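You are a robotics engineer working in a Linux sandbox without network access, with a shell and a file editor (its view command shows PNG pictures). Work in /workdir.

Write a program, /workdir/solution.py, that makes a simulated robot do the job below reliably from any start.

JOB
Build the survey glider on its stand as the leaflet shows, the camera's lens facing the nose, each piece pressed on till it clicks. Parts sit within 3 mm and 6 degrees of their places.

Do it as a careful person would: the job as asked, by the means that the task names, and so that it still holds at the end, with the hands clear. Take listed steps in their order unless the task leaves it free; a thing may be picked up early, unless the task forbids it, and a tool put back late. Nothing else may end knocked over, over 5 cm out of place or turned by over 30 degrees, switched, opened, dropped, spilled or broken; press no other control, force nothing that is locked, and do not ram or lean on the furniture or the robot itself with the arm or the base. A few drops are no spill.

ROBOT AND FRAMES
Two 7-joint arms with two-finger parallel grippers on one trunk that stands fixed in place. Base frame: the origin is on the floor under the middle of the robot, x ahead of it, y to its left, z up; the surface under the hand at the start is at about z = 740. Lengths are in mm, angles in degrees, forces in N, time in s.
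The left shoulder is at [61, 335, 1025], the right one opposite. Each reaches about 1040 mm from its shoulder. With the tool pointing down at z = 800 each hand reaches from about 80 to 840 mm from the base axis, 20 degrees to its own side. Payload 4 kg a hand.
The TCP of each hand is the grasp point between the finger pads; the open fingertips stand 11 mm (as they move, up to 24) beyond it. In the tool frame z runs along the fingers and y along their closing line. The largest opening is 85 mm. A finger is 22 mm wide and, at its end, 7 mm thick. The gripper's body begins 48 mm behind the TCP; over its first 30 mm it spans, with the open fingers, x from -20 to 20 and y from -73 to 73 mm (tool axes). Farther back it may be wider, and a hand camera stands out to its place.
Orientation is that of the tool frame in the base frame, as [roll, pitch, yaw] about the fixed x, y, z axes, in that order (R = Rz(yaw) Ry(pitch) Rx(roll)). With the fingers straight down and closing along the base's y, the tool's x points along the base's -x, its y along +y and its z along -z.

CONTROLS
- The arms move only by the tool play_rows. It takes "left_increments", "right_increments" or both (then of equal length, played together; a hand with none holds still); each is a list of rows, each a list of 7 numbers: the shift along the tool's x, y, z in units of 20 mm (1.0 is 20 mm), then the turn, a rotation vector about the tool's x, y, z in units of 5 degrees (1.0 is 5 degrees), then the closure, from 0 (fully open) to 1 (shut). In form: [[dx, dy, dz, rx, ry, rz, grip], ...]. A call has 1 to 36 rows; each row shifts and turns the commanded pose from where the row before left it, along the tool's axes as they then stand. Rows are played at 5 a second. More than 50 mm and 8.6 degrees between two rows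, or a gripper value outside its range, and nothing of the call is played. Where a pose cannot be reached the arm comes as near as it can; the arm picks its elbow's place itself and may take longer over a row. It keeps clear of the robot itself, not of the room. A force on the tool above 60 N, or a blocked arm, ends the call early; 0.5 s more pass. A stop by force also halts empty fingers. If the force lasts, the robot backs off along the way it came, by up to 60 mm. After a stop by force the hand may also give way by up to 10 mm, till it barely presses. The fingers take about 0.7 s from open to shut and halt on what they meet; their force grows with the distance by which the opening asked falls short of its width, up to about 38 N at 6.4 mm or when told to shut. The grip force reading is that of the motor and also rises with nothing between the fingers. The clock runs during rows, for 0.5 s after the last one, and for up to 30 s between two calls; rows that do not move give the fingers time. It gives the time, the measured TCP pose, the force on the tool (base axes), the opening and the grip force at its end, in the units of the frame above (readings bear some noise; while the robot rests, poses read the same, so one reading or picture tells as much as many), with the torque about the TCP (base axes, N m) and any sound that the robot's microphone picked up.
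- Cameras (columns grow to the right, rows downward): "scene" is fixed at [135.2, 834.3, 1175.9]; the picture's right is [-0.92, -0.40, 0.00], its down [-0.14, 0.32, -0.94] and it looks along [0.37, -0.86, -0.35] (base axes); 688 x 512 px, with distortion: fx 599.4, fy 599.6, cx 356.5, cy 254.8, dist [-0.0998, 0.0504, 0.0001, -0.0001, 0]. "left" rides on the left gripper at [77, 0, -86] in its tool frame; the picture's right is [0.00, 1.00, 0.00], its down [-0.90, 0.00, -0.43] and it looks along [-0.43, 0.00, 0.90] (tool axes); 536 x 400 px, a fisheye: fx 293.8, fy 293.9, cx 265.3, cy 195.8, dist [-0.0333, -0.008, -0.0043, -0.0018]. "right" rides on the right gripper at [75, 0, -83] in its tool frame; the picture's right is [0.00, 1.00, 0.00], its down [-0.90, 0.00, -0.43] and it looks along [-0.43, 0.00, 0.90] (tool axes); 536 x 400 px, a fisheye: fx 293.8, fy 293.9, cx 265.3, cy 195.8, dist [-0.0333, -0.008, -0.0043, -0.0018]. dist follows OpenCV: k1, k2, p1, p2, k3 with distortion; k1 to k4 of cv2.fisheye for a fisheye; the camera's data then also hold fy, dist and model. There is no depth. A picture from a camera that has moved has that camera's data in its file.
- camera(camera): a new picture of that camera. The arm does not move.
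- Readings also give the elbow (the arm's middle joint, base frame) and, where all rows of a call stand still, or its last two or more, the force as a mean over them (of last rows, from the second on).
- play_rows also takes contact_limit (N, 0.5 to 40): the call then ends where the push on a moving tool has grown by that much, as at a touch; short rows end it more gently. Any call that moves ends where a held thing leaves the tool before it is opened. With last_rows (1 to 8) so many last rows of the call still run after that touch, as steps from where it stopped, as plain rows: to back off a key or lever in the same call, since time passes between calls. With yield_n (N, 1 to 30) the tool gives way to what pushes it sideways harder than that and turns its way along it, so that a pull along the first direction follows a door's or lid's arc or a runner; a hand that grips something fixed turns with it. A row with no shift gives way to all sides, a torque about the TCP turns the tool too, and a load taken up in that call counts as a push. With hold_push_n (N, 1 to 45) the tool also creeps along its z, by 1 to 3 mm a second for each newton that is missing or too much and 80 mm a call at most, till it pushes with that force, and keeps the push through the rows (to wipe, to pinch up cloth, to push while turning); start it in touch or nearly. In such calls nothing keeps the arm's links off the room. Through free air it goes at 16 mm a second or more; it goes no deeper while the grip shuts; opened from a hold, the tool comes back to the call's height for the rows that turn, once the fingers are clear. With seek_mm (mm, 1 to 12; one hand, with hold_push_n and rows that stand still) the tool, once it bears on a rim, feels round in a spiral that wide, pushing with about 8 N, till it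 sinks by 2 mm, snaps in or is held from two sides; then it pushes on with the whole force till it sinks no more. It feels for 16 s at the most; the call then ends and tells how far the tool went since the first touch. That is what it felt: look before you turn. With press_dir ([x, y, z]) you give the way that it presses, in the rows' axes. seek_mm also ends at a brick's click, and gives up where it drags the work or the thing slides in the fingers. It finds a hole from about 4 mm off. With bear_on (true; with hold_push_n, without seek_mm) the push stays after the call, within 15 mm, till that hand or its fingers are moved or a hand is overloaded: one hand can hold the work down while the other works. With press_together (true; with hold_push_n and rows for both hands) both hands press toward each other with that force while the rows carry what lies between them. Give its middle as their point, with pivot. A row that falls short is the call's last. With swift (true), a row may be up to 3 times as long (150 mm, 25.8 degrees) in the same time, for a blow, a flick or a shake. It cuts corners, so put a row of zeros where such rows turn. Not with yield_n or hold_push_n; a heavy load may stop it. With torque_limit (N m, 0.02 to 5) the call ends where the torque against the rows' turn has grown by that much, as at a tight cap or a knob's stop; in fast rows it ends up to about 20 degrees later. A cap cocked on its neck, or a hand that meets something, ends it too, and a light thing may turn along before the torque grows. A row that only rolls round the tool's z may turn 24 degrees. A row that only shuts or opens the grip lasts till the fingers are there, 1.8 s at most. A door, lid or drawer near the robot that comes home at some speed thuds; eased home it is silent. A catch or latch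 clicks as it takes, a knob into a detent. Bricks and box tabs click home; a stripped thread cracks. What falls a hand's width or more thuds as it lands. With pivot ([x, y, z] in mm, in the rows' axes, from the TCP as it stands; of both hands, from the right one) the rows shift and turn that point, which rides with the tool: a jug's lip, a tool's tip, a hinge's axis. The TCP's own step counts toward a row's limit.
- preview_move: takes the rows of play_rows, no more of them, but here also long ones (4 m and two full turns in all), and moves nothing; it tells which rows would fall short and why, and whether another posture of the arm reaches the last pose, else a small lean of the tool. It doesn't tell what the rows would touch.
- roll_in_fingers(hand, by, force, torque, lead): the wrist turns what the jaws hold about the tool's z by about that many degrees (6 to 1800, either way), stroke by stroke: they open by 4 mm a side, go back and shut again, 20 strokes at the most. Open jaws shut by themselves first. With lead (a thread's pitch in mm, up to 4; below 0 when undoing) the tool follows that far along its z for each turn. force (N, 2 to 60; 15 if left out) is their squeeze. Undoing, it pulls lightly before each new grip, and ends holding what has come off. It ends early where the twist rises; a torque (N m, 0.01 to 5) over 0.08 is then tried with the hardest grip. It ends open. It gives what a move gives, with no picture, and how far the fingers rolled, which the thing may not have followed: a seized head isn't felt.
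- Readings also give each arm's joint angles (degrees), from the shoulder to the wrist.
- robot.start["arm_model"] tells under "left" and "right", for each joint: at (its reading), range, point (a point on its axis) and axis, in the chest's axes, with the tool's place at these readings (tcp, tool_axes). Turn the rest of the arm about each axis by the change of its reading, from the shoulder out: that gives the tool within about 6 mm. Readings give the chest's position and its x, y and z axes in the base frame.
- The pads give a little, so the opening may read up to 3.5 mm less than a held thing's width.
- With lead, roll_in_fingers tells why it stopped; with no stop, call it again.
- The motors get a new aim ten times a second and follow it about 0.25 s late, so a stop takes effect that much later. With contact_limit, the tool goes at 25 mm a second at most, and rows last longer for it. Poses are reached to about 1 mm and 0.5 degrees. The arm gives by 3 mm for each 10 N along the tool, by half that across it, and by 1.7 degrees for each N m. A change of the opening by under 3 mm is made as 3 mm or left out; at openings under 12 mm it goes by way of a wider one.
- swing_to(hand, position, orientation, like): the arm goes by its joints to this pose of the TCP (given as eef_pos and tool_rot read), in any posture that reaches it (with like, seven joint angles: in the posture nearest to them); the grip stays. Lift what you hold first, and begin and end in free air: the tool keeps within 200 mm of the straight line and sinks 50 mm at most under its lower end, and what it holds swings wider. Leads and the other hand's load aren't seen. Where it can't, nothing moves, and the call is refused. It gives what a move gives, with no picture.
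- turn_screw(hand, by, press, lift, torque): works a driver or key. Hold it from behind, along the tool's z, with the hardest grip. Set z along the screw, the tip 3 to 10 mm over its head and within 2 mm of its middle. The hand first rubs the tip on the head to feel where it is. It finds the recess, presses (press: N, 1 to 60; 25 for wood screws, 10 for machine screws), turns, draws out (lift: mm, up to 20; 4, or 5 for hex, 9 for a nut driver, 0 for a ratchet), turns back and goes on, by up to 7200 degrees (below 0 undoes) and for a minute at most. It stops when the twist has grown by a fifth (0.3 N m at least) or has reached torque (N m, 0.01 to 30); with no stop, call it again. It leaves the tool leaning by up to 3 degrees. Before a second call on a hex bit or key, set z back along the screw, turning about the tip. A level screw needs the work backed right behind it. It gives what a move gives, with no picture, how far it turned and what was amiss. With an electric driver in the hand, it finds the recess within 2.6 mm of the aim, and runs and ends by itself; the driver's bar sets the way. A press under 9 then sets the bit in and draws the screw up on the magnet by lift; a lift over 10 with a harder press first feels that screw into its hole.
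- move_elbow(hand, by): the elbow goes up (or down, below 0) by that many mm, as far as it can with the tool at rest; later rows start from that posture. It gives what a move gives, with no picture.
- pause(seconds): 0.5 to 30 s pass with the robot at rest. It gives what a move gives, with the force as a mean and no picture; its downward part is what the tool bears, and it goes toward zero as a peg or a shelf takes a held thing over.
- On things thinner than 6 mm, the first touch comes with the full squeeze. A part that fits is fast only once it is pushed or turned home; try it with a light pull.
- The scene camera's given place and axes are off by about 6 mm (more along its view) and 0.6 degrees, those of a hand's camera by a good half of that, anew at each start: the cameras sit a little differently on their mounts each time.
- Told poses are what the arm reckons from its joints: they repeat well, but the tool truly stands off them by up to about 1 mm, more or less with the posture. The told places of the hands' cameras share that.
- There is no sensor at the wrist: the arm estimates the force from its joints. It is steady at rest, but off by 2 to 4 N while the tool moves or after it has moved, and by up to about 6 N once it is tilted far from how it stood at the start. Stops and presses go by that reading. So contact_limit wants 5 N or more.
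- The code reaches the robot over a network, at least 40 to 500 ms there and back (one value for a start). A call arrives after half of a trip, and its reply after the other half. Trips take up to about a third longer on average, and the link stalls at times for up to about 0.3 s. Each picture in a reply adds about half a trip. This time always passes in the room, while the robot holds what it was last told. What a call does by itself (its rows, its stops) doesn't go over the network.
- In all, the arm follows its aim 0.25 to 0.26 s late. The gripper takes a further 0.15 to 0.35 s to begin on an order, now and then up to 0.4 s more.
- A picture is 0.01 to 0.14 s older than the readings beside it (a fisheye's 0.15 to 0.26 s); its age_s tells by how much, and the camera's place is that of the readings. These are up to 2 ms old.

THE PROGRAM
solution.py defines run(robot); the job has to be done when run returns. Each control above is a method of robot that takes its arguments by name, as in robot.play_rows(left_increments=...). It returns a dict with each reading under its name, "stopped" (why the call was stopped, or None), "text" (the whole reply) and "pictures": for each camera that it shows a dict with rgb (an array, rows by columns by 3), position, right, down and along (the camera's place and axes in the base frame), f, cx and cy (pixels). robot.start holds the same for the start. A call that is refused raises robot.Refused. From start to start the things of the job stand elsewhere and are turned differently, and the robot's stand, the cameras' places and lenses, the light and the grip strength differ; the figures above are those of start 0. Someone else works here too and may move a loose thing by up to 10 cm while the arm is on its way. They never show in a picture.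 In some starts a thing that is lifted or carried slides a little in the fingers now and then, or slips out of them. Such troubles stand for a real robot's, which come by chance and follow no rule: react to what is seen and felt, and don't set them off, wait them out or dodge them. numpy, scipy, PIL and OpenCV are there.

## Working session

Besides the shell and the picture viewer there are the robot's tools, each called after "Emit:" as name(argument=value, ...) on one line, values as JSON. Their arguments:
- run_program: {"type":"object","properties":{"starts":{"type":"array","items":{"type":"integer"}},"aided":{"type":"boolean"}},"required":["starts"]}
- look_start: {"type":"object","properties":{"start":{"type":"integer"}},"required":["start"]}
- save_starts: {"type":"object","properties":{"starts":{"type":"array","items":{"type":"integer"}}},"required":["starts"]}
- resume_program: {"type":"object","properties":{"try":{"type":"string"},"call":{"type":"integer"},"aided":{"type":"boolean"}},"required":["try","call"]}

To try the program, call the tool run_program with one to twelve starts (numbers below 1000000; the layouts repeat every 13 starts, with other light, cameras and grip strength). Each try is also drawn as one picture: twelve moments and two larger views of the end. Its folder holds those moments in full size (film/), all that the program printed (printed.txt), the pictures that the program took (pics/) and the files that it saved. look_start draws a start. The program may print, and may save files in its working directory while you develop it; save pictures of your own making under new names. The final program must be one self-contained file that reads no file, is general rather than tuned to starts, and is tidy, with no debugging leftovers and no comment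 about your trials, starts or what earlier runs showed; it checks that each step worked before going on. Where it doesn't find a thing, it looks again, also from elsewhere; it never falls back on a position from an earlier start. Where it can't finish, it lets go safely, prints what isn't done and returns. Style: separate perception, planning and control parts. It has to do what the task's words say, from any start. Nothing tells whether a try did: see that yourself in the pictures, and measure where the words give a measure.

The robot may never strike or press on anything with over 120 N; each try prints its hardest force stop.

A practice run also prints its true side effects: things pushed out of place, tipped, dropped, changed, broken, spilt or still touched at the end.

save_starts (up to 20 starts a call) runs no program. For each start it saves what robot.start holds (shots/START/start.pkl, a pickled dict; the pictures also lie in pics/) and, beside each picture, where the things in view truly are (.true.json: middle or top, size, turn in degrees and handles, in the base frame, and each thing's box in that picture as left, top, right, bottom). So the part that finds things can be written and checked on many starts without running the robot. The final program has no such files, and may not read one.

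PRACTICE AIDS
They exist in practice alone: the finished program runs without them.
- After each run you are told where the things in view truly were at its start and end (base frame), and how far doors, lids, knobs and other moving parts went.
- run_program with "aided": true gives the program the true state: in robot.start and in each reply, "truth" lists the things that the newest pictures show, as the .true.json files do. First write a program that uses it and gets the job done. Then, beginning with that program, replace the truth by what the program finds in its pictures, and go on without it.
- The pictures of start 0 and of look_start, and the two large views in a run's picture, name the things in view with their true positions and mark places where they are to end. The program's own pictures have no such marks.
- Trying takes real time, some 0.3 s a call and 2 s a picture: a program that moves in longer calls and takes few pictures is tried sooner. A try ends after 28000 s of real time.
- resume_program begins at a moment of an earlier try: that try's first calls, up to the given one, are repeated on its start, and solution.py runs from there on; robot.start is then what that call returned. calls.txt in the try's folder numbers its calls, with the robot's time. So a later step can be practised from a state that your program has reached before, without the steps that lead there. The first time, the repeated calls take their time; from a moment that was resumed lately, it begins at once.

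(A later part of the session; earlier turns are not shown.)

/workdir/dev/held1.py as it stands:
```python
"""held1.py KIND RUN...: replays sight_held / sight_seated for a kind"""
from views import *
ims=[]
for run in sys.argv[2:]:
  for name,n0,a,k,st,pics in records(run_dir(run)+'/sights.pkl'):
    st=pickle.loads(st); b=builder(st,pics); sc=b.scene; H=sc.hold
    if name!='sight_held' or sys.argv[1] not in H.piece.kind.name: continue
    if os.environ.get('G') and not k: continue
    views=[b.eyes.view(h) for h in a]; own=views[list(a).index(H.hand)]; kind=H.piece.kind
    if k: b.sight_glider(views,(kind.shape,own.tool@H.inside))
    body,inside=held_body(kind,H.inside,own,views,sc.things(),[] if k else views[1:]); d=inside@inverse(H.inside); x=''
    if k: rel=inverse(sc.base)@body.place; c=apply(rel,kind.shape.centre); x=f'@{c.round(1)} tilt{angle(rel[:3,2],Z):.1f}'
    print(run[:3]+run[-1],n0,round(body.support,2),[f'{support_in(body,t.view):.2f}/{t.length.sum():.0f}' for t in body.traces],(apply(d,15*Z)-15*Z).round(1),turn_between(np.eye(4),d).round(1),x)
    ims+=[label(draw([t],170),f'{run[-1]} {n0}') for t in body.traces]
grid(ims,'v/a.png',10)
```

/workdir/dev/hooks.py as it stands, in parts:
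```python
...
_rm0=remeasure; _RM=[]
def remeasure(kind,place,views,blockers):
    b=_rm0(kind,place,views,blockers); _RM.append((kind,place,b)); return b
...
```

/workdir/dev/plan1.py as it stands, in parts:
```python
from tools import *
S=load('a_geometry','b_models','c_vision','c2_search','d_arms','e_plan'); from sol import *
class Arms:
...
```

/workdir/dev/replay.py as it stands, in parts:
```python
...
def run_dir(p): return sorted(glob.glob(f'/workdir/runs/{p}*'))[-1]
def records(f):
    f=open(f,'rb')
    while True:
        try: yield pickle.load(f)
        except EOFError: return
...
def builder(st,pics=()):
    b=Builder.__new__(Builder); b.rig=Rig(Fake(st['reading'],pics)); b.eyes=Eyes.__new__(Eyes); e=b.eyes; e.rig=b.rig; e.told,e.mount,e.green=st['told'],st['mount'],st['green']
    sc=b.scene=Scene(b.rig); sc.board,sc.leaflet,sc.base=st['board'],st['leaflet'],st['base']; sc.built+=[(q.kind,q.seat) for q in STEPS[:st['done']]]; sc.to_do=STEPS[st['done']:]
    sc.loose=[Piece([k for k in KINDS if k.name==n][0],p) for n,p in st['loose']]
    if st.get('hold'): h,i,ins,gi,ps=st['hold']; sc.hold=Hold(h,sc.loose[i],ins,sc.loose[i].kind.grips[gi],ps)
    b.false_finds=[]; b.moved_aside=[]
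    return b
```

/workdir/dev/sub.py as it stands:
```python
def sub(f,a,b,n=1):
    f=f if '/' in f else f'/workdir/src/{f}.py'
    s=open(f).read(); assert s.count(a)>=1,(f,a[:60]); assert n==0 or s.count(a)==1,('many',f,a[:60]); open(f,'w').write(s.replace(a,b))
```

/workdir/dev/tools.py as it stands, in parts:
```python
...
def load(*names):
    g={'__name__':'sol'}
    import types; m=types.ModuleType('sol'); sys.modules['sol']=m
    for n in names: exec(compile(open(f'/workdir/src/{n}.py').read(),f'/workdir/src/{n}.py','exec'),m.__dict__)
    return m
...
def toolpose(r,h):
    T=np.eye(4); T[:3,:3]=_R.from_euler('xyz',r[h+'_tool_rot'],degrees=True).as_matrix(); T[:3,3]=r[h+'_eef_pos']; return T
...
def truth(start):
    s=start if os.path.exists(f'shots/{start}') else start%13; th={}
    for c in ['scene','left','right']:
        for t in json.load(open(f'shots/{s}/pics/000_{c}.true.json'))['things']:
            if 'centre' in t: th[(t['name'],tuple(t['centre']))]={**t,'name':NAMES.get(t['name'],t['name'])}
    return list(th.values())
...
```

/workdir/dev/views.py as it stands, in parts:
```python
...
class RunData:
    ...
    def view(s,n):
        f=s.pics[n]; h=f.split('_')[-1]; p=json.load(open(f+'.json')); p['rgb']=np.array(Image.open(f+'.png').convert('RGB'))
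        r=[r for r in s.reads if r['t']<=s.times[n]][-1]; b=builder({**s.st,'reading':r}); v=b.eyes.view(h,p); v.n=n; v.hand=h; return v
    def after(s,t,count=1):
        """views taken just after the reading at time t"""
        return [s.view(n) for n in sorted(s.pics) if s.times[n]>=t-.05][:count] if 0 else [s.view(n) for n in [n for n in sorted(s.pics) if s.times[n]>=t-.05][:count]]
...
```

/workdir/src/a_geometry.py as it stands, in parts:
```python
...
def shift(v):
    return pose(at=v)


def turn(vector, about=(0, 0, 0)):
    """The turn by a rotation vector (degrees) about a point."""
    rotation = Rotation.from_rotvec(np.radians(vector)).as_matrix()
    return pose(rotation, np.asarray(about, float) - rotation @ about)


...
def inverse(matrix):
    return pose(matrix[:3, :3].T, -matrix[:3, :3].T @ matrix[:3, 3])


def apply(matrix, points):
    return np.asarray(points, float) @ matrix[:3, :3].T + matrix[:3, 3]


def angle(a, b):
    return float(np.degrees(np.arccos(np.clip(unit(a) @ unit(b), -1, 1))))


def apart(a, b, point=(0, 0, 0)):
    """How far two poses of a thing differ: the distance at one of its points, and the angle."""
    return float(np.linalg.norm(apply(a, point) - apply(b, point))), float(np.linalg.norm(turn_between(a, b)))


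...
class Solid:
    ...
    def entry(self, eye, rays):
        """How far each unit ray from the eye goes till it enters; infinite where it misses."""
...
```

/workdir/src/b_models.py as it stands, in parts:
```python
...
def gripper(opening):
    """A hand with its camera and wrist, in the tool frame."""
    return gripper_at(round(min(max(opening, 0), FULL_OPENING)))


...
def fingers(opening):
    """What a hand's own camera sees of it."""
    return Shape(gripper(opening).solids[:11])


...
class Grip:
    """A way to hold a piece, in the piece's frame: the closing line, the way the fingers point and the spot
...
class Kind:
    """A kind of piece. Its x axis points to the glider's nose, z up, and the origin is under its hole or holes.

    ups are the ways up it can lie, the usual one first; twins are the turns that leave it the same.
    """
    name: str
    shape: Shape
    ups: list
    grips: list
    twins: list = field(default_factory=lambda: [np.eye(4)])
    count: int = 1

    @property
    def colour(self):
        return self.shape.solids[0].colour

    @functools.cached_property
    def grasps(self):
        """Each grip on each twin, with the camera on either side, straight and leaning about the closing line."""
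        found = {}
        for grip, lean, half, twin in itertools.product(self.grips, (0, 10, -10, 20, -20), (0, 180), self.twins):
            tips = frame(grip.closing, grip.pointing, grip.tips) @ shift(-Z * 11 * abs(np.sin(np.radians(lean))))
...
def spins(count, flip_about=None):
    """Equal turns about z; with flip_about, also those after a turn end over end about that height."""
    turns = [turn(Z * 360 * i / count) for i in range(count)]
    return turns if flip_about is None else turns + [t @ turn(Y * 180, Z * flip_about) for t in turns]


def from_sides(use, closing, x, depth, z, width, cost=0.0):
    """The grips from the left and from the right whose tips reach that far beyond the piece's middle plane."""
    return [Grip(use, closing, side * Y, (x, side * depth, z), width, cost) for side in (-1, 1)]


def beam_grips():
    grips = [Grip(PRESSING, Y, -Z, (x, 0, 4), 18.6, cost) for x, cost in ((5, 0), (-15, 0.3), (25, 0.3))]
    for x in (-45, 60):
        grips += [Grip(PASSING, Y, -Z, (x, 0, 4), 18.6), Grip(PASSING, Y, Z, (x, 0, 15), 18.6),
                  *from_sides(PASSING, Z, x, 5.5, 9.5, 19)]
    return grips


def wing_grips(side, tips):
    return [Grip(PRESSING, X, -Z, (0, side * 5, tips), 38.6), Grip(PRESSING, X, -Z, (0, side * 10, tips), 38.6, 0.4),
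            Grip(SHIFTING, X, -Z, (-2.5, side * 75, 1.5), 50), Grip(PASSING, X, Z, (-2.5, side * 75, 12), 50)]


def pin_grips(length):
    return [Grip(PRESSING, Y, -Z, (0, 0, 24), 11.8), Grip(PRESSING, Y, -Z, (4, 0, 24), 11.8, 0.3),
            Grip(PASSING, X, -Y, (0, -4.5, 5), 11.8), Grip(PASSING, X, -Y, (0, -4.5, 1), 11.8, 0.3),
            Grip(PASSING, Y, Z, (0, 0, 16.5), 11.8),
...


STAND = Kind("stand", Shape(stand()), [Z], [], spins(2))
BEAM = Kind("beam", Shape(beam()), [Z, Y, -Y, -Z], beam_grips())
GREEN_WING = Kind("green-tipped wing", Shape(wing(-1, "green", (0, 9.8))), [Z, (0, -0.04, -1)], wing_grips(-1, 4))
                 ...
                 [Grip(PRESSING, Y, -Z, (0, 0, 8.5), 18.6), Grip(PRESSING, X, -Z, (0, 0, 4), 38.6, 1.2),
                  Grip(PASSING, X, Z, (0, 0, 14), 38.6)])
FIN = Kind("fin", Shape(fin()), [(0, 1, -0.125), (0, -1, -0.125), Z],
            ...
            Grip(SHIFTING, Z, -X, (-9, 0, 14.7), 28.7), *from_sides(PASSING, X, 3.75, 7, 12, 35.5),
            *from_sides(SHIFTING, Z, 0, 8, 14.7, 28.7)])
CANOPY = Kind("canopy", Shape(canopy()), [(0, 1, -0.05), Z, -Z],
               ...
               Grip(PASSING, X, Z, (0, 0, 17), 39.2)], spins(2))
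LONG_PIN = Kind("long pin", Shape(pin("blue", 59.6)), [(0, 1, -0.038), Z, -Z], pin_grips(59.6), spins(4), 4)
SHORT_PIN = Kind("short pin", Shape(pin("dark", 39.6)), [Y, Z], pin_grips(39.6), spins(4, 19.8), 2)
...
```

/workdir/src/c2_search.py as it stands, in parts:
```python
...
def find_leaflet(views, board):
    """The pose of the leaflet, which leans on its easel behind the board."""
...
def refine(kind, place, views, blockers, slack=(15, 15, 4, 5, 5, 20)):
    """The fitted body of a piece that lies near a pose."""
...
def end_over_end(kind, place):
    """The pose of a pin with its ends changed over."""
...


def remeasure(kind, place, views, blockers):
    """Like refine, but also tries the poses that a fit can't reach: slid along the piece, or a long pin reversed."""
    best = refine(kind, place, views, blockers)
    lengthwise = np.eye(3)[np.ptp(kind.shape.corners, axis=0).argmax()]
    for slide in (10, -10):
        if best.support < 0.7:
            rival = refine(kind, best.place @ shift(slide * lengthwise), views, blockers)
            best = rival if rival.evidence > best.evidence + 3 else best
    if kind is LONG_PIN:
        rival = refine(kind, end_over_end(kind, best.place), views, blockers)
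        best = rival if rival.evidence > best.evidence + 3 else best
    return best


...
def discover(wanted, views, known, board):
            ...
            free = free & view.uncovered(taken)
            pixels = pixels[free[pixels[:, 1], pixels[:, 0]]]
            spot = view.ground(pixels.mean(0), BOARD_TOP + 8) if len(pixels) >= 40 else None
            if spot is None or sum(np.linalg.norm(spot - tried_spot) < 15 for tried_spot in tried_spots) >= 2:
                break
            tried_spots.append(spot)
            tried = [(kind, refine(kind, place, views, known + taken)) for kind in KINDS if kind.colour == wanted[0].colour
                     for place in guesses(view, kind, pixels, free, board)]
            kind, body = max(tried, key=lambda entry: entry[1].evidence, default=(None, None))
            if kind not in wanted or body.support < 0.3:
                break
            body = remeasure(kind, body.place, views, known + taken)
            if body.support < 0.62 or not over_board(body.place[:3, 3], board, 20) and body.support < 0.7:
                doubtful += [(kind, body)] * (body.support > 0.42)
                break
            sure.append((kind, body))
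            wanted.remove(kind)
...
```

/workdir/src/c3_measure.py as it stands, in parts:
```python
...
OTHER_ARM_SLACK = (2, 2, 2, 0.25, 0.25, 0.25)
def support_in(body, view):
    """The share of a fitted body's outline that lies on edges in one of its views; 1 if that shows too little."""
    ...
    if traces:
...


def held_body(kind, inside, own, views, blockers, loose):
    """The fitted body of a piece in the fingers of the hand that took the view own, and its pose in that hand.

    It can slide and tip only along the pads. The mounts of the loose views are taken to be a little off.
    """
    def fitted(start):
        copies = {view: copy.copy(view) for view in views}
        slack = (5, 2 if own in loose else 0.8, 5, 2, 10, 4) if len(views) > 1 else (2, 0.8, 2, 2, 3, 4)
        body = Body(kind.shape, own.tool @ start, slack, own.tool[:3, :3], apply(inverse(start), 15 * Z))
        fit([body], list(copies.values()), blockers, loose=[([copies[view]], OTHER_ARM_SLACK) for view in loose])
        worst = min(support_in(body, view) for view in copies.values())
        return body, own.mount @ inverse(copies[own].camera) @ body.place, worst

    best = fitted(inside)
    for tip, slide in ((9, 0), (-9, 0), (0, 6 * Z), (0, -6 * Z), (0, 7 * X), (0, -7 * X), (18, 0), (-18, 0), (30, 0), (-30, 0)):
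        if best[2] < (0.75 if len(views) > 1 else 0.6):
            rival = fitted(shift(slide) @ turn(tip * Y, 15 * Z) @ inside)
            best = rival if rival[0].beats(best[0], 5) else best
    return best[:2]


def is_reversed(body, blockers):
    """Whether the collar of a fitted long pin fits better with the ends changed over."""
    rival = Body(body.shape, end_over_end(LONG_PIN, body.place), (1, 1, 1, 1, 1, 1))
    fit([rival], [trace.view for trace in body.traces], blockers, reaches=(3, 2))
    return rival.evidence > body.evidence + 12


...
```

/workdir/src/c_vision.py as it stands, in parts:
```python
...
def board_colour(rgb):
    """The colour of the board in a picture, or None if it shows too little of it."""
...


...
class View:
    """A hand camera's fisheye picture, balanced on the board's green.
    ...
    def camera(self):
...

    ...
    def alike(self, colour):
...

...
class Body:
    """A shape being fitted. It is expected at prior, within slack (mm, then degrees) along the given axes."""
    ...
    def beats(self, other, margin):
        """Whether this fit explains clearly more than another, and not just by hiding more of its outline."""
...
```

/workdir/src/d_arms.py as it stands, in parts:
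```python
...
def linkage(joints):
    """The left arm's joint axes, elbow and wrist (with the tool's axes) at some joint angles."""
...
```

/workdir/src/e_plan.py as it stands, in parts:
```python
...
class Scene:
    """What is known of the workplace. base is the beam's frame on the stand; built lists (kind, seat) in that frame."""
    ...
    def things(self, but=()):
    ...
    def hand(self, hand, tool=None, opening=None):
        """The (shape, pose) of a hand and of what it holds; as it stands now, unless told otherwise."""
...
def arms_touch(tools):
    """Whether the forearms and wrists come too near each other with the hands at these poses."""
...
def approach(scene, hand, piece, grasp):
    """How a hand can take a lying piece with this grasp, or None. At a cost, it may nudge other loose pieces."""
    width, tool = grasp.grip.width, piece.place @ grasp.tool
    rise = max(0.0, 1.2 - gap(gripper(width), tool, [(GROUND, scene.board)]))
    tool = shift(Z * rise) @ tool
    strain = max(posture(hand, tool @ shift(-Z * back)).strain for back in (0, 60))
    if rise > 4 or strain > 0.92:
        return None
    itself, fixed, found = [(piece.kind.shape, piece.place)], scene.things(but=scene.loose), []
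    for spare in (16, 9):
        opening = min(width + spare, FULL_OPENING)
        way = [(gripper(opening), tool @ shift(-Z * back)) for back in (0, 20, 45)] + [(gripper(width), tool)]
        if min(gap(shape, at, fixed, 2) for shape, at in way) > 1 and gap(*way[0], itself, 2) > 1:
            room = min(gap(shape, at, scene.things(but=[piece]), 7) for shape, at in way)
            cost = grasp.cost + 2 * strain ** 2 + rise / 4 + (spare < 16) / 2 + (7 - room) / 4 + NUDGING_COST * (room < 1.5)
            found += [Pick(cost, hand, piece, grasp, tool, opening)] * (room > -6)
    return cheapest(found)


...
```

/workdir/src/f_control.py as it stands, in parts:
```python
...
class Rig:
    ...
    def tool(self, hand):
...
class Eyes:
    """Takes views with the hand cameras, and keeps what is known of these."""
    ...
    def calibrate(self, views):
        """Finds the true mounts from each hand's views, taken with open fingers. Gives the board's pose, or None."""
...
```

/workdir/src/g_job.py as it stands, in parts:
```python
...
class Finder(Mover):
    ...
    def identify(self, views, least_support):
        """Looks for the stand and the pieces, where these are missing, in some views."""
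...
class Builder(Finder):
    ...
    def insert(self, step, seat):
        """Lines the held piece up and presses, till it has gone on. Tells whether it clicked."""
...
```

View /workdir/v/a.png

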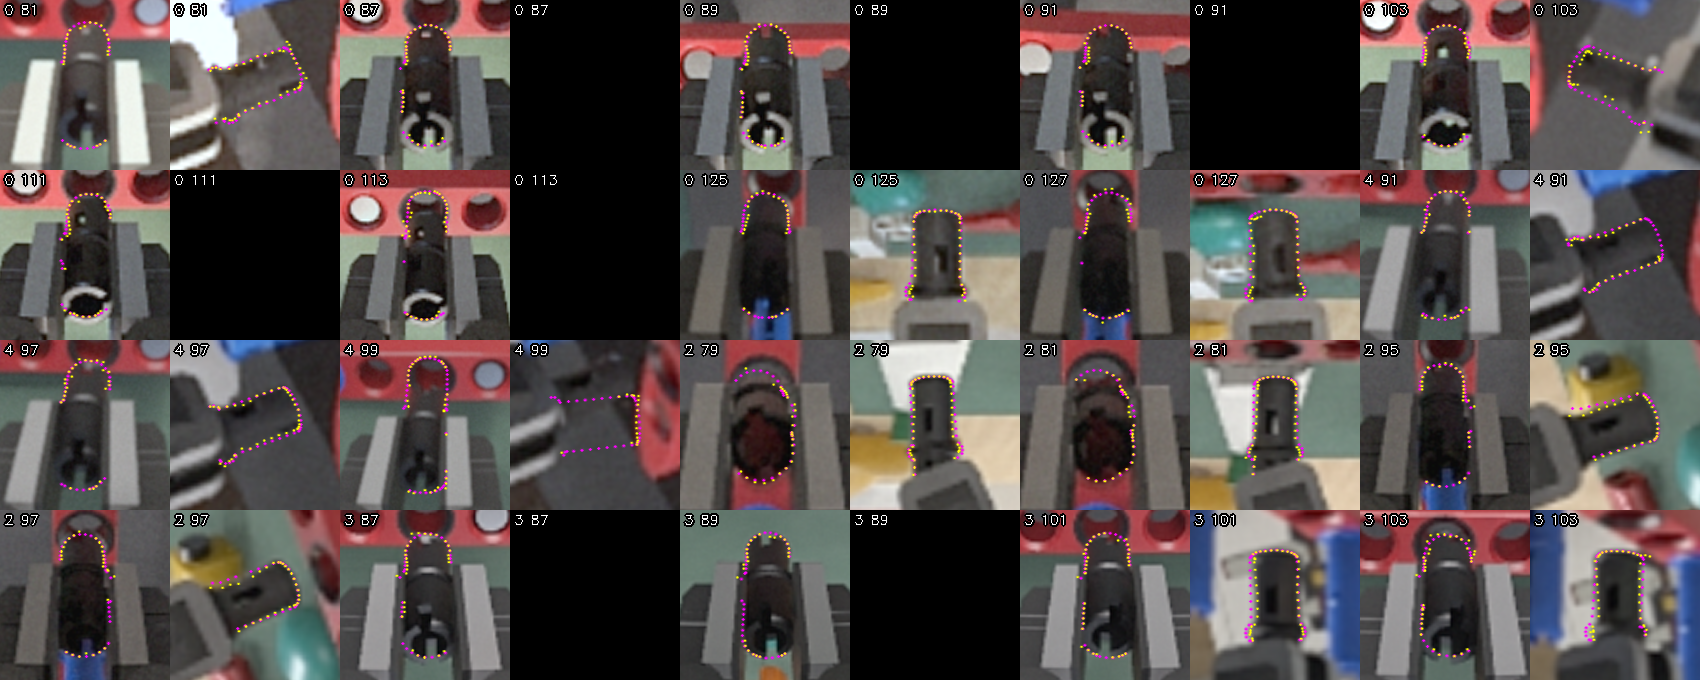

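```bash
cd /workdir; python3 dev/held1.py "" 017_start0 017_start4 017_start2 014_start3 016 > /tmp/before.txt &
cat > /tmp/e1.py <<'E'
import sys; sys.path.insert(0,'dev')
from sub import sub
s=open('src/c3_measure.py').read()
i=s.index('def held_body('); j=s.index('def is_reversed(')
s=s[:i]+'''def held_body(kind, inside, own, views, blockers, loose):
    """The fitted body of a piece in the fingers of the hand that took the view own, and its pose in that hand.

    It can slide and tip only along the pads, and the farther it seems to have done so, the clearer that has to be.
    The mounts of the loose views are taken to be a little off.
    """
    def fitted(start):
        copies = {view: copy.copy(view) for view in views}
        slack = (2.5, 2 if own in loose else 0.8, 2.5, 2, 3, 4)
        body = Body(kind.shape, own.tool @ start, slack, own.tool[:3, :3], apply(inverse(start), 15 * Z))
        fit([body], list(copies.values()), blockers, loose=[([copies[view]], OTHER_ARM_SLACK) for view in loose])
        body.evidence -= np.dot(apart(body.place, own.tool @ inside, body.pivot), (1.5, 0.8))
        worst = min(support_in(body, view) for view in copies.values())
        return body, own.mount @ inverse(copies[own].camera) @ body.place, worst

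    best = fitted(inside)
    tips = [turn(tip * Y, 15 * Z) for tip in (8, -8, 17, -17, 28, -28)]
    for change in [shift(6 * way) for way in (Z, -Z, X, -X)] + tips:
        if best[2] < (0.75 if len(views) > 1 else 0.6):
            rival = fitted(change @ inside)
            best = rival if rival[2] > 0.45 and rival[0].beats(best[0], 5) else best
    return best[:2]


'''+s[j:]
open('src/c3_measure.py','w').write(s)
E
sleep 5; python3 /tmp/e1.py; python3 dev/held1.py "" 017_start0 017_start4 017_start2 014_start3 016 > /tmp/after.txt; wait
cat > dev/cmp.py <<'E'
import re,numpy as np
n=0
for a,b in zip(open('/tmp/before.txt'),open('/tmp/after.txt')):
    f=lambda l:[np.array(x.split(),float) for x in re.findall(r'\[([-\d. ]+)\]',l)]
    A,B=f(a),f(b); n+=1
    if np.abs(A[0]-B[0]).max()>1.5 or np.abs(A[1]-B[1]).max()>2.5 or np.abs(B[0]).max()>3.5 or np.abs(B[1]).max()>5 or float(b.split()[2])<.5:
        print(re.sub(' +',' ',(a.split('@')[0]+' | '+' '.join(b.split()[2:])).replace("'",'').replace('\n','')))
print(n)
E
python3 dev/cmp.py
```

```text
0170 29 0.77 [0.75/151, 0.78/121] [-0.5 -0. 0.4] [-0.1 -0.1 0.3] | 0.79 [0.80/154, 0.79/151] [-2.5 0.1 1.5] [-0. 0.1 0.6]
0170 81 0.49 [0.47/88, 0.51/75] [ 0.4 0.1 -0.4] [0.2 0.1 0.1] | 0.49 [0.47/88, 0.51/75] [ 0.4 0.1 -0.4] [0.2 0.2 0.1] @[80.3 1.1 58. ] tilt179.3
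0170 86 0.48 [0.48/77] [0.4 0. 1.3] [ 0.5 -3.3 0. ] | 0.49 [0.49/79] [0.2 0.1 1.6] [ 0.5 -3.2 0. ]
0170 89 0.57 [0.57/97, 1.00/0] [0.7 0.1 2.6] [ 0.5 12.9 0. ] | 0.56 [0.56/81, 1.00/0] [ 7.8 -0.1 0.8] [0.3 2.3 0.1] @[80. -9.4 49.8] tilt178.3
0170 91 0.58 [0.58/88, 1.00/0] [ 1.8 0.1 -3.7] [0.8 3.7 0.3] | 0.48 [1.00/56, 1.00/0] [-0.8 0. -0.7] [-0.1 0.1 -0.1] @[79.1 -1.5 34.9] tilt178.9
0170 97 0.77 [0.77/66, 0.78/87] [ 2.5 -1.2 -4. ] [ 0.1 -0.5 -0.7] | 0.76 [0.74/62, 0.78/86] [ 2.5 -1.2 -4.6] [ 0. 1.2 -0.7]
0170 101 0.72 [0.87/75, 0.57/74] [0.2 0. 0.1] [-0.9 -1.9 -0.1] | 0.8 [0.86/79, 0.74/88] [-1.7 0. 2.4] [-0.7 -0.4 -0.2]
0170 103 0.51 [0.67/77, 0.34/74] [ 3.2 -0.1 -1.1] [ 1. -3.5 0.3] | 0.46 [0.68/78, 0.26/81] [ 0.4 -0.1 2.2] [ 1. -1.6 0.1] @[78.4 -1.6 55.5] tilt177.7
0170 113 0.67 [0.67/96, 1.00/0] [-0.6 -0. 0.6] [-0.3 14.4 0.2] | 0.66 [0.66/79, 1.00/0] [-0. 0. 0.] [-0.3 0.4 -0.1] @[78.8 -0.2 48.9] tilt179.0
0170 165 0.72 [0.73/164, 0.69/104] [ 1.9 0.1 -1.6] [-0.3 -9.5 0.4] | 0.69 [0.68/169, 0.72/89] [ 1.4 0.2 -2.6] [-0.4 -3.1 0.5] @[26.6 -0.6 91.4] tilt3.3
0170 167 0.72 [0.81/155, 0.59/99] [ 0.1 -0.1 0.5] [ 0.6 -3.1 0.4] | 0.71 [0.78/140, 0.61/104] [-0.4 -0.1 0.6] [ 0.3 -0.2 -0.1] @[30.7 0.4 78.3] tilt0.1
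0174 91 0.49 [0.58/91, 0.38/80] [-0.5 0.3 0.6] [0.3 1.5 0.1] | 0.49 [0.58/91, 0.38/80] [-0.2 0.3 0.4] [0.4 1. 0.2] @[80.3 -0.7 57.6] tilt179.1
0174 99 0.4 [0.46/140, 0.26/68] [ 1.9 0.4 -1.5] [ 0.2 17.3 -0. ] | 0.42 [0.55/123, 0.20/71] [-0.4 0.3 0.3] [ 1.2 -0.5 0.2] @[79.4 -2.6 48.5] tilt178.5
0172 95 0.65 [0.57/93, 1.00/55] [ 3.3 0.1 -3.6] [ 0.2 -5.5 0.1] | 0.63 [0.58/92, 1.00/55] [ 2.6 0.1 -2.8] [ 0.2 -5.1 0.1] @[-17.7 1.2 57.9] tilt5.3
0172 142 0.83 [0.83/183] [-0.7 -0. 0.9] [-0.9 -0.5 0.7] | 0.89 [0.89/176] [-1.5 0.1 3.2] [-0.7 -1.3 0.1]
0143 33 0.69 [0.66/154, 0.74/92] [1.7 0.7 0. ] [ 0.9 -3.7 -0.3] | 0.66 [0.58/159, 0.82/89] [ 0.2 0.6 -0.7] [ 0.9 -0.2 -0.3]
0143 49 0.69 [0.65/161, 0.76/94] [ 1.7 0.7 -0.1] [ 1.1 -3.1 -0.2] | 0.69 [0.58/161, 0.89/94] [ 0. 0.6 -0.7] [ 1. 0.8 -0.3]
0143 51 0.78 [0.79/142, 1.00/43] [-3.6 -0.3 3.5] [-0.5 4.6 -0.3] | 0.72 [0.73/140, 1.00/43] [-1.9 -0.2 0.5] [-0.3 1. -0.4] @[-59.7 -1.7 68. ] tilt0.6
0143 69 0.65 [0.65/157, 0.64/97] [ 2.4 0.8 -0.6] [ 0.8 -4.9 -0. ] | 0.67 [0.60/160, 0.77/94] [ 0.2 0.6 -0.6] [ 0.9 -0.4 -0.3]
0143 89 0.49 [0.49/111, 1.00/0] [-0.9 0.4 1.9] [ -0.5 -27.7 -0.1] | 0.33 [0.33/125, 1.00/0] [ 0.7 -0.2 -0.4] [ 0.4 1.4 -0.7] @[80.2 2.9 49. ] tilt2.0
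0143 103 0.58 [0.47/103, 0.73/71] [2.1 0.1 0.1] [ 0.3 -3.6 0. ] | 0.59 [0.51/108, 0.73/64] [ 0.7 0.1 -1. ] [-0.1 -0.3 -0.2] @[-19.1 2.2 50.1] tilt179.9
0166 31 0.75 [0.88/333, 0.54/201] [-1.3 -0. 5.7] [2.5 0.7 0.4] | 0.75 [0.88/333, 0.54/202] [-1.3 -0.1 5.8] [2.5 0.4 0.4] @[-73.8 2. 80.7] tilt2.9
0166 59 0.6 [0.73/147, 0.53/273] [ 0.4 -0.1 -0.4] [-1.8 -1.4 -0.7] | 0.64 [0.49/155, 0.73/267] [-1.4 -0.4 2.2] [-0.5 -0.1 -0.7]
0166 63 0.59 [0.76/153, 0.48/248] [-3.8 0.6 0.8] [-2.3 2.2 0.2] | 0.58 [0.76/152, 0.47/239] [-3.1 1. -0. ] [-1.5 -0.4 0.4]
0166 65 0.68 [0.78/246, 0.54/170] [ 1.9 -0.4 -1.4] [-0.8 5.3 0.3] | 0.67 [0.77/245, 0.52/171] [ 1.7 -0.4 -1.1] [-0.7 7. 0.4]
0166 67 0.62 [0.66/208, 0.51/88] [0.2 0.2 0.2] [-0.6 4.6 -0.9] | 0.6 [0.66/209, 0.46/89] [0.2 0.1 0.1] [-0.5 1.5 -0.6] @[78.8 -1.9 72.4] tilt1.6
214
```

```bash
cd /workdir; cat > /tmp/e1.py <<'E'
import sys; sys.path.insert(0,'dev')
from sub import sub
sub('c2_search','''    """Like refine, but also tries the poses that a fit can't reach: slid along the piece, or a long pin reversed."""
    best = refine(kind, place, views, blockers)
''','''    """Like refine, but also tries the poses that a fit can't reach: slid along the piece, or turned to look alike."""
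    best = refine(kind, place, views, blockers)
''')
sub('c2_search','''    if kind is LONG_PIN:
        rival = refine(kind, end_over_end(kind, best.place), views, blockers)
        best = rival if rival.evidence > best.evidence + 3 else best
    return best
''','''    rivals = [refine(kind, best.place @ turn(vector, kind.shape.centre), views, blockers) for vector in kind.mix_ups]
    return max([best, *rivals], key=lambda body: credit(kind, body) + 3 * (body is best))
''')
sub('c2_search','''def remeasure(''','''def credit(kind, body):
    """The evidence for a fitted piece, with a bonus if it lies the usual way up."""
    usual = min(angle(body.place[2, :3] @ twin[:3, :3], kind.ups[0]) for twin in kind.twins) < 45
    return body.evidence + 0.03 * body.seen * usual


def remeasure(''')
sub('c2_search','''            kind, body = max(tried, key=lambda entry: entry[1].evidence, default=(None, None))''','''            kind, body = max(tried, key=lambda entry: credit(*entry), default=(None, None))''')
sub('b_models','''    ups are the ways up it can lie, the usual one first; twins are the turns that leave it the same.
''','''    ups are the ways up it can lie, the usual one first; twins are the turns that leave it the same, and mix_ups
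    the rotation vectors that leave it looking nearly so.
''')
sub('b_models','''    count: int = 1

''','''    count: int = 1
    mix_ups: list = ()

''')
sub('b_models','''[Z, Y, -Y, -Z], beam_grips())''','''[Z, Y, -Y, -Z], beam_grips(), mix_ups=[90 * X, 180 * X, 270 * X])''')
sub('b_models','''                  Grip(PASSING, X, Z, (0, 0, 14), 38.6)])''','''                  Grip(PASSING, X, Z, (0, 0, 14), 38.6)], mix_ups=[180 * X])''')
sub('b_models','''            *from_sides(SHIFTING, Z, 0, 8, 14.7, 28.7)])''','''            *from_sides(SHIFTING, Z, 0, 8, 14.7, 28.7)], mix_ups=[90 * X, 180 * X, 270 * X, 90 * Z, 180 * Z, 270 * Z])''')
sub('b_models','''pin_grips(59.6), spins(4), 4)''','''pin_grips(59.6), spins(4), 4, [180 * Y])''')
sub('b_models','''            Grip(SHIFTING, X, -Z, (-2.5, side * 75, 1.5), 50), Grip(PASSING, X, Z, (-2.5, side * 75, 12), 50)]''','''            Grip(SHIFTING, X, -Z, (-2.5, side * 75, 0), 50, 2), Grip(PASSING, X, Z, (-2.5, side * 75, 12), 50)]''')
sub('e_plan','''    rise = max(0.0, 1.2 - gap(gripper(width), tool, [(GROUND, scene.board)]))''','''    rise = max(0.0, -gap(gripper(width), tool, [(GROUND, scene.board)]))''')
E
python3 /tmp/e1.py
cat > dev/surv.py <<'E'
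"""surv.py RUN...: replays the survey"""
from views import *
class F0:
    def __init__(s,r): s.start=r
for run in sys.argv[1:]:
    R=RunData(run); st=int(R.d.split('start')[-1]); T=truth(st); t0=time.time()
    R.st={**R.st,'mount':dict(R.st['told']),'hold':None}; vs=[R.view(n) for n in sorted(R.pics)[:8]]
    for h in SIDE:
        p=json.load(open(f'{R.d}/pics/000_{h}.json')); p['rgb']=np.array(Image.open(f'{R.d}/pics/000_{h}.png').convert('RGB')); tool=Eyes.camera(p)@inverse(R.st['told'][h]); g=board_colour(p['rgb'])
        v=View(p,tool,R.st['told'][h],BOARD_GREEN if g is None else g,[(fingers(85),tool)]); v.hand=h; vs.insert(0,v)
    b=builder(R.st); sc=b.scene=Scene(b.rig); V={h:[v for v in vs if v.hand==h] for h in SIDE}
    sc.board=b.eyes.calibrate(V); sc.leaflet=find_leaflet(vs,sc.board); b.identify(V['left']+V['right'],.42); line=''
    for p in sc.loose:
        if p.place is None: line+=f' | {p.kind.name[:6]} MISSING'; continue
        k=p.kind; c=apply(p.place,k.shape.centre); e=min((c-t['centre'] for t in T if t['name']==k.name),key=np.linalg.norm); body=refine(k,p.place,vs,sc.things(but=[p]))
        usual=min(angle(p.place[2,:3]@tw[:3,:3],k.ups[0]) for tw in k.twins)<45
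        riv=max([refine(k,p.place@turn(v,k.shape.centre),vs,sc.things(but=[p])).evidence for v in k.mix_ups],default=None)
        line+=f" | {k.name[:3]} {np.linalg.norm(e):.0f} {body.support:.2f}{'' if usual else ' UP%s'%p.place[2,:3].round()}{'' if riv is None else ' m%.0f'%(body.evidence-riv)}"
    print(run,f'{time.time()-t0:.0f}s',sc.base is not None,line,flush=True)
E
python3 dev/surv.py 017_start0 017_start1 014_start3 & python3 dev/surv.py 017_start2 017_start4; wait
```

```text
017_start0 21s True  | gre 0 0.87 | red 1 0.83 | tai 1 0.89 m62 | bea 1 0.71 m102 | fin 1 0.88 | win 1 0.79 | cam 1 0.90 m75 | can 2 0.86 | lon 2 0.78 m9 | lon 1 0.80 m7 | lon 2 0.68 m2 | lon 1 0.61 m6 | sho 1 0.80 | sho 1 0.87
017_start2 22s True  | gre 2 0.78 | red 2 0.89 | tai 1 0.95 m80 | bea 2 0.79 m260 | fin 1 0.82 | win 2 0.94 | cam 3 0.90 m67 | can 2 0.80 | lon 1 0.89 m3 | lon 2 0.82 m4 | lon 2 0.82 m3 | lon 2 0.90 m5 | sho 2 0.74 | sho 1 0.90
017_start4 22s True  | gre 2 0.86 | red 3 0.85 | tai 3 0.78 m56 | bea 2 0.66 m51 | fin 3 0.87 | win 4 0.73 | cam 2 0.79 m101 | can 5 0.78 | lon 2 0.83 m10 | lon 2 0.86 m12 | lon 2 0.71 m6 | lon 4 0.86 m11 | sho 2 0.83 | sho 2 0.90
017_start1 30s True  | gre 1 0.84 | red 1 0.92 | tai 1 0.93 m64 | bea 3 0.74 m200 | fin 1 0.88 | win 1 0.81 | cam 1 0.81 m107 | can 1 0.88 | lon 1 0.83 m11 | lon 1 0.77 m8 | lon 0 0.90 m14 | lon 0 0.86 m9 | sho 1 0.83 | sho 1 0.85
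014_start3 33s True  | gre 3 0.91 | red 2 0.91 | tai 1 0.79 m0 | bea 2 0.73 m205 | fin 1 0.95 | win 1 0.58 | cam 2 0.93 m103 | can 3 0.74 | lon 1 0.79 m14 | lon 2 0.72 m8 | lon 2 0.67 m4 | lon 2 0.60 m-1 | sho 2 0.95 | sho 1 0.83
```

```bash
cd /workdir; cat > /tmp/c1.py <<'E'
import sys; sys.path.insert(0,'/workdir/dev')
from replay import *
def line(r,h):
    _,e,w=linkage(np.array(r[h+'_joint angles'])); m=np.array([1,SIDE[h],1]); T=toolpose(r,h)
    return np.vstack([np.linspace(SHOULDER*m,e*m,9),np.linspace(e*m,w[:3,3]*m,9)[1:],np.linspace(w[:3,3]*m,T[:3,3],9)[1:]])
for s in (0,2,4,1):
    ok=[]
    for n,k,r in records(run_dir(f'017_start{s}')+'/calls.pkl'):
        D=np.linalg.norm(line(r,'left')[:,None]-line(r,'right'),axis=2); D2=D[:20,:20]; i=np.unravel_index(D2.argmin(),D2.shape)
        if 'other arm' in r['text']: 
            j=np.unravel_index(D.argmin(),D.shape)
            print(s,r['t'],'arm',D2.min().round(),*i,'all',D.min().round(),*j,'hands',round(gap(gripper(r['left_grip_width']),toolpose(r,'left'),[(gripper(r['right_grip_width']),toolpose(r,'right'))],100)),arms_touch({h:toolpose(r,h) for h in SIDE}))
        else: ok.append(D2.min().round())
    print(sorted(ok)[:12])
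E
python3 /tmp/c1.py | awk 'NR<40'
```

```text
0 805.6 arm 95.0 16 4 all 95.0 16 4 hands 46 False
0 820.9 arm 95.0 16 4 all 95.0 16 4 hands 47 False
0 836.5 arm 95.0 16 4 all 95.0 16 4 hands 40 False
0 876.5 arm 96.0 16 4 all 96.0 16 4 hands 38 False
0 891.8 arm 67.0 16 5 all 67.0 16 5 hands 13 True
0 906.1 arm 95.0 16 4 all 95.0 16 4 hands 46 False
[np.float64(79.0), np.float64(142.0), np.float64(143.0), np.float64(143.0), np.float64(144.0), np.float64(144.0), np.float64(154.0), np.float64(154.0), np.float64(154.0), np.float64(155.0), np.float64(156.0), np.float64(158.0)]
2 685.4 arm 97.0 16 4 all 97.0 16 4 hands 32 False
2 697.1 arm 97.0 16 4 all 97.0 16 4 hands 30 False
2 708.8 arm 97.0 16 4 all 97.0 16 4 hands 30 False
2 744.1 arm 98.0 16 4 all 98.0 16 4 hands 39 False
2 753.6 arm 99.0 16 4 all 99.0 16 4 hands 40 False
2 763.0 arm 98.0 16 4 all 98.0 16 4 hands 38 False
2 796.5 arm 98.0 16 4 all 98.0 16 4 hands 39 False
2 805.3 arm 97.0 16 4 all 97.0 16 4 hands 39 False
2 809.2 arm 82.0 17 5 all 82.0 17 5 hands 56 False
[np.float64(112.0), np.float64(162.0), np.float64(162.0), np.float64(163.0), np.float64(199.0), np.float64(199.0), np.float64(199.0), np.float64(199.0), np.float64(202.0), np.float64(204.0), np.float64(208.0), np.float64(208.0)]
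4 326.9 arm 99.0 4 16 all 99.0 4 16 hands 73 False
4 340.5 arm 98.0 5 16 all 98.0 5 16 hands 67 False
4 350.0 arm 96.0 5 16 all 96.0 5 16 hands 65 False
[np.float64(97.0), np.float64(98.0), np.float64(98.0), np.float64(98.0), np.float64(103.0), np.float64(106.0), np.float64(108.0), np.float64(108.0), np.float64(140.0), np.float64(140.0), np.float64(140.0), np.float64(141.0)]
[np.float64(117.0), np.float64(119.0), np.float64(119.0), np.float64(120.0), np.float64(120.0), np.float64(120.0), np.float64(120.0), np.float64(120.0), np.float64(123.0), np.float64(125.0), np.float64(128.0), np.float64(129.0)]
```

```bash
cd /workdir && wc -l src/*.py && ls dev runs 2>/dev/null | head -80; ls
```

```text
   187 src/a_geometry.py
   266 src/b_models.py
   225 src/c2_search.py
    70 src/c3_measure.py
   291 src/c_vision.py
   110 src/d_arms.py
   407 src/e_plan.py
   144 src/f_control.py
   455 src/g_job.py
  2155 total
dev:
ba.py
ba_show.py
base.py
build.py
cal1.py
cal2.py
cal3.py
cam.py
cl.py
cmp.py
colstat.py
crops.py
dbg1.py
dbg2.py
det1.py
det2.py
elb.py
exp9.py
fb.py
grip1.py
held1.py
hooks.py
lay.py
lg.py
ov.py
plan1.py
pm.py
replay.py
sheet.py
st.py
sub.py
surv.py
tools.py
views.py

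runs:
002_start0
003_start0
004_start0
005_start0
006_start18
007_start13
008_start15
008_start20
010_start1
010_start2
010_start3
010_start4
010_start5
010_start6
011_start3
012_start3
013_start3
014_start3
014_start4
015_start3
016_start3
017_start0
017_start1
017_start2
017_start4
018_start0
dev
pics
runs
shots
solution.py
src
start0
v
```

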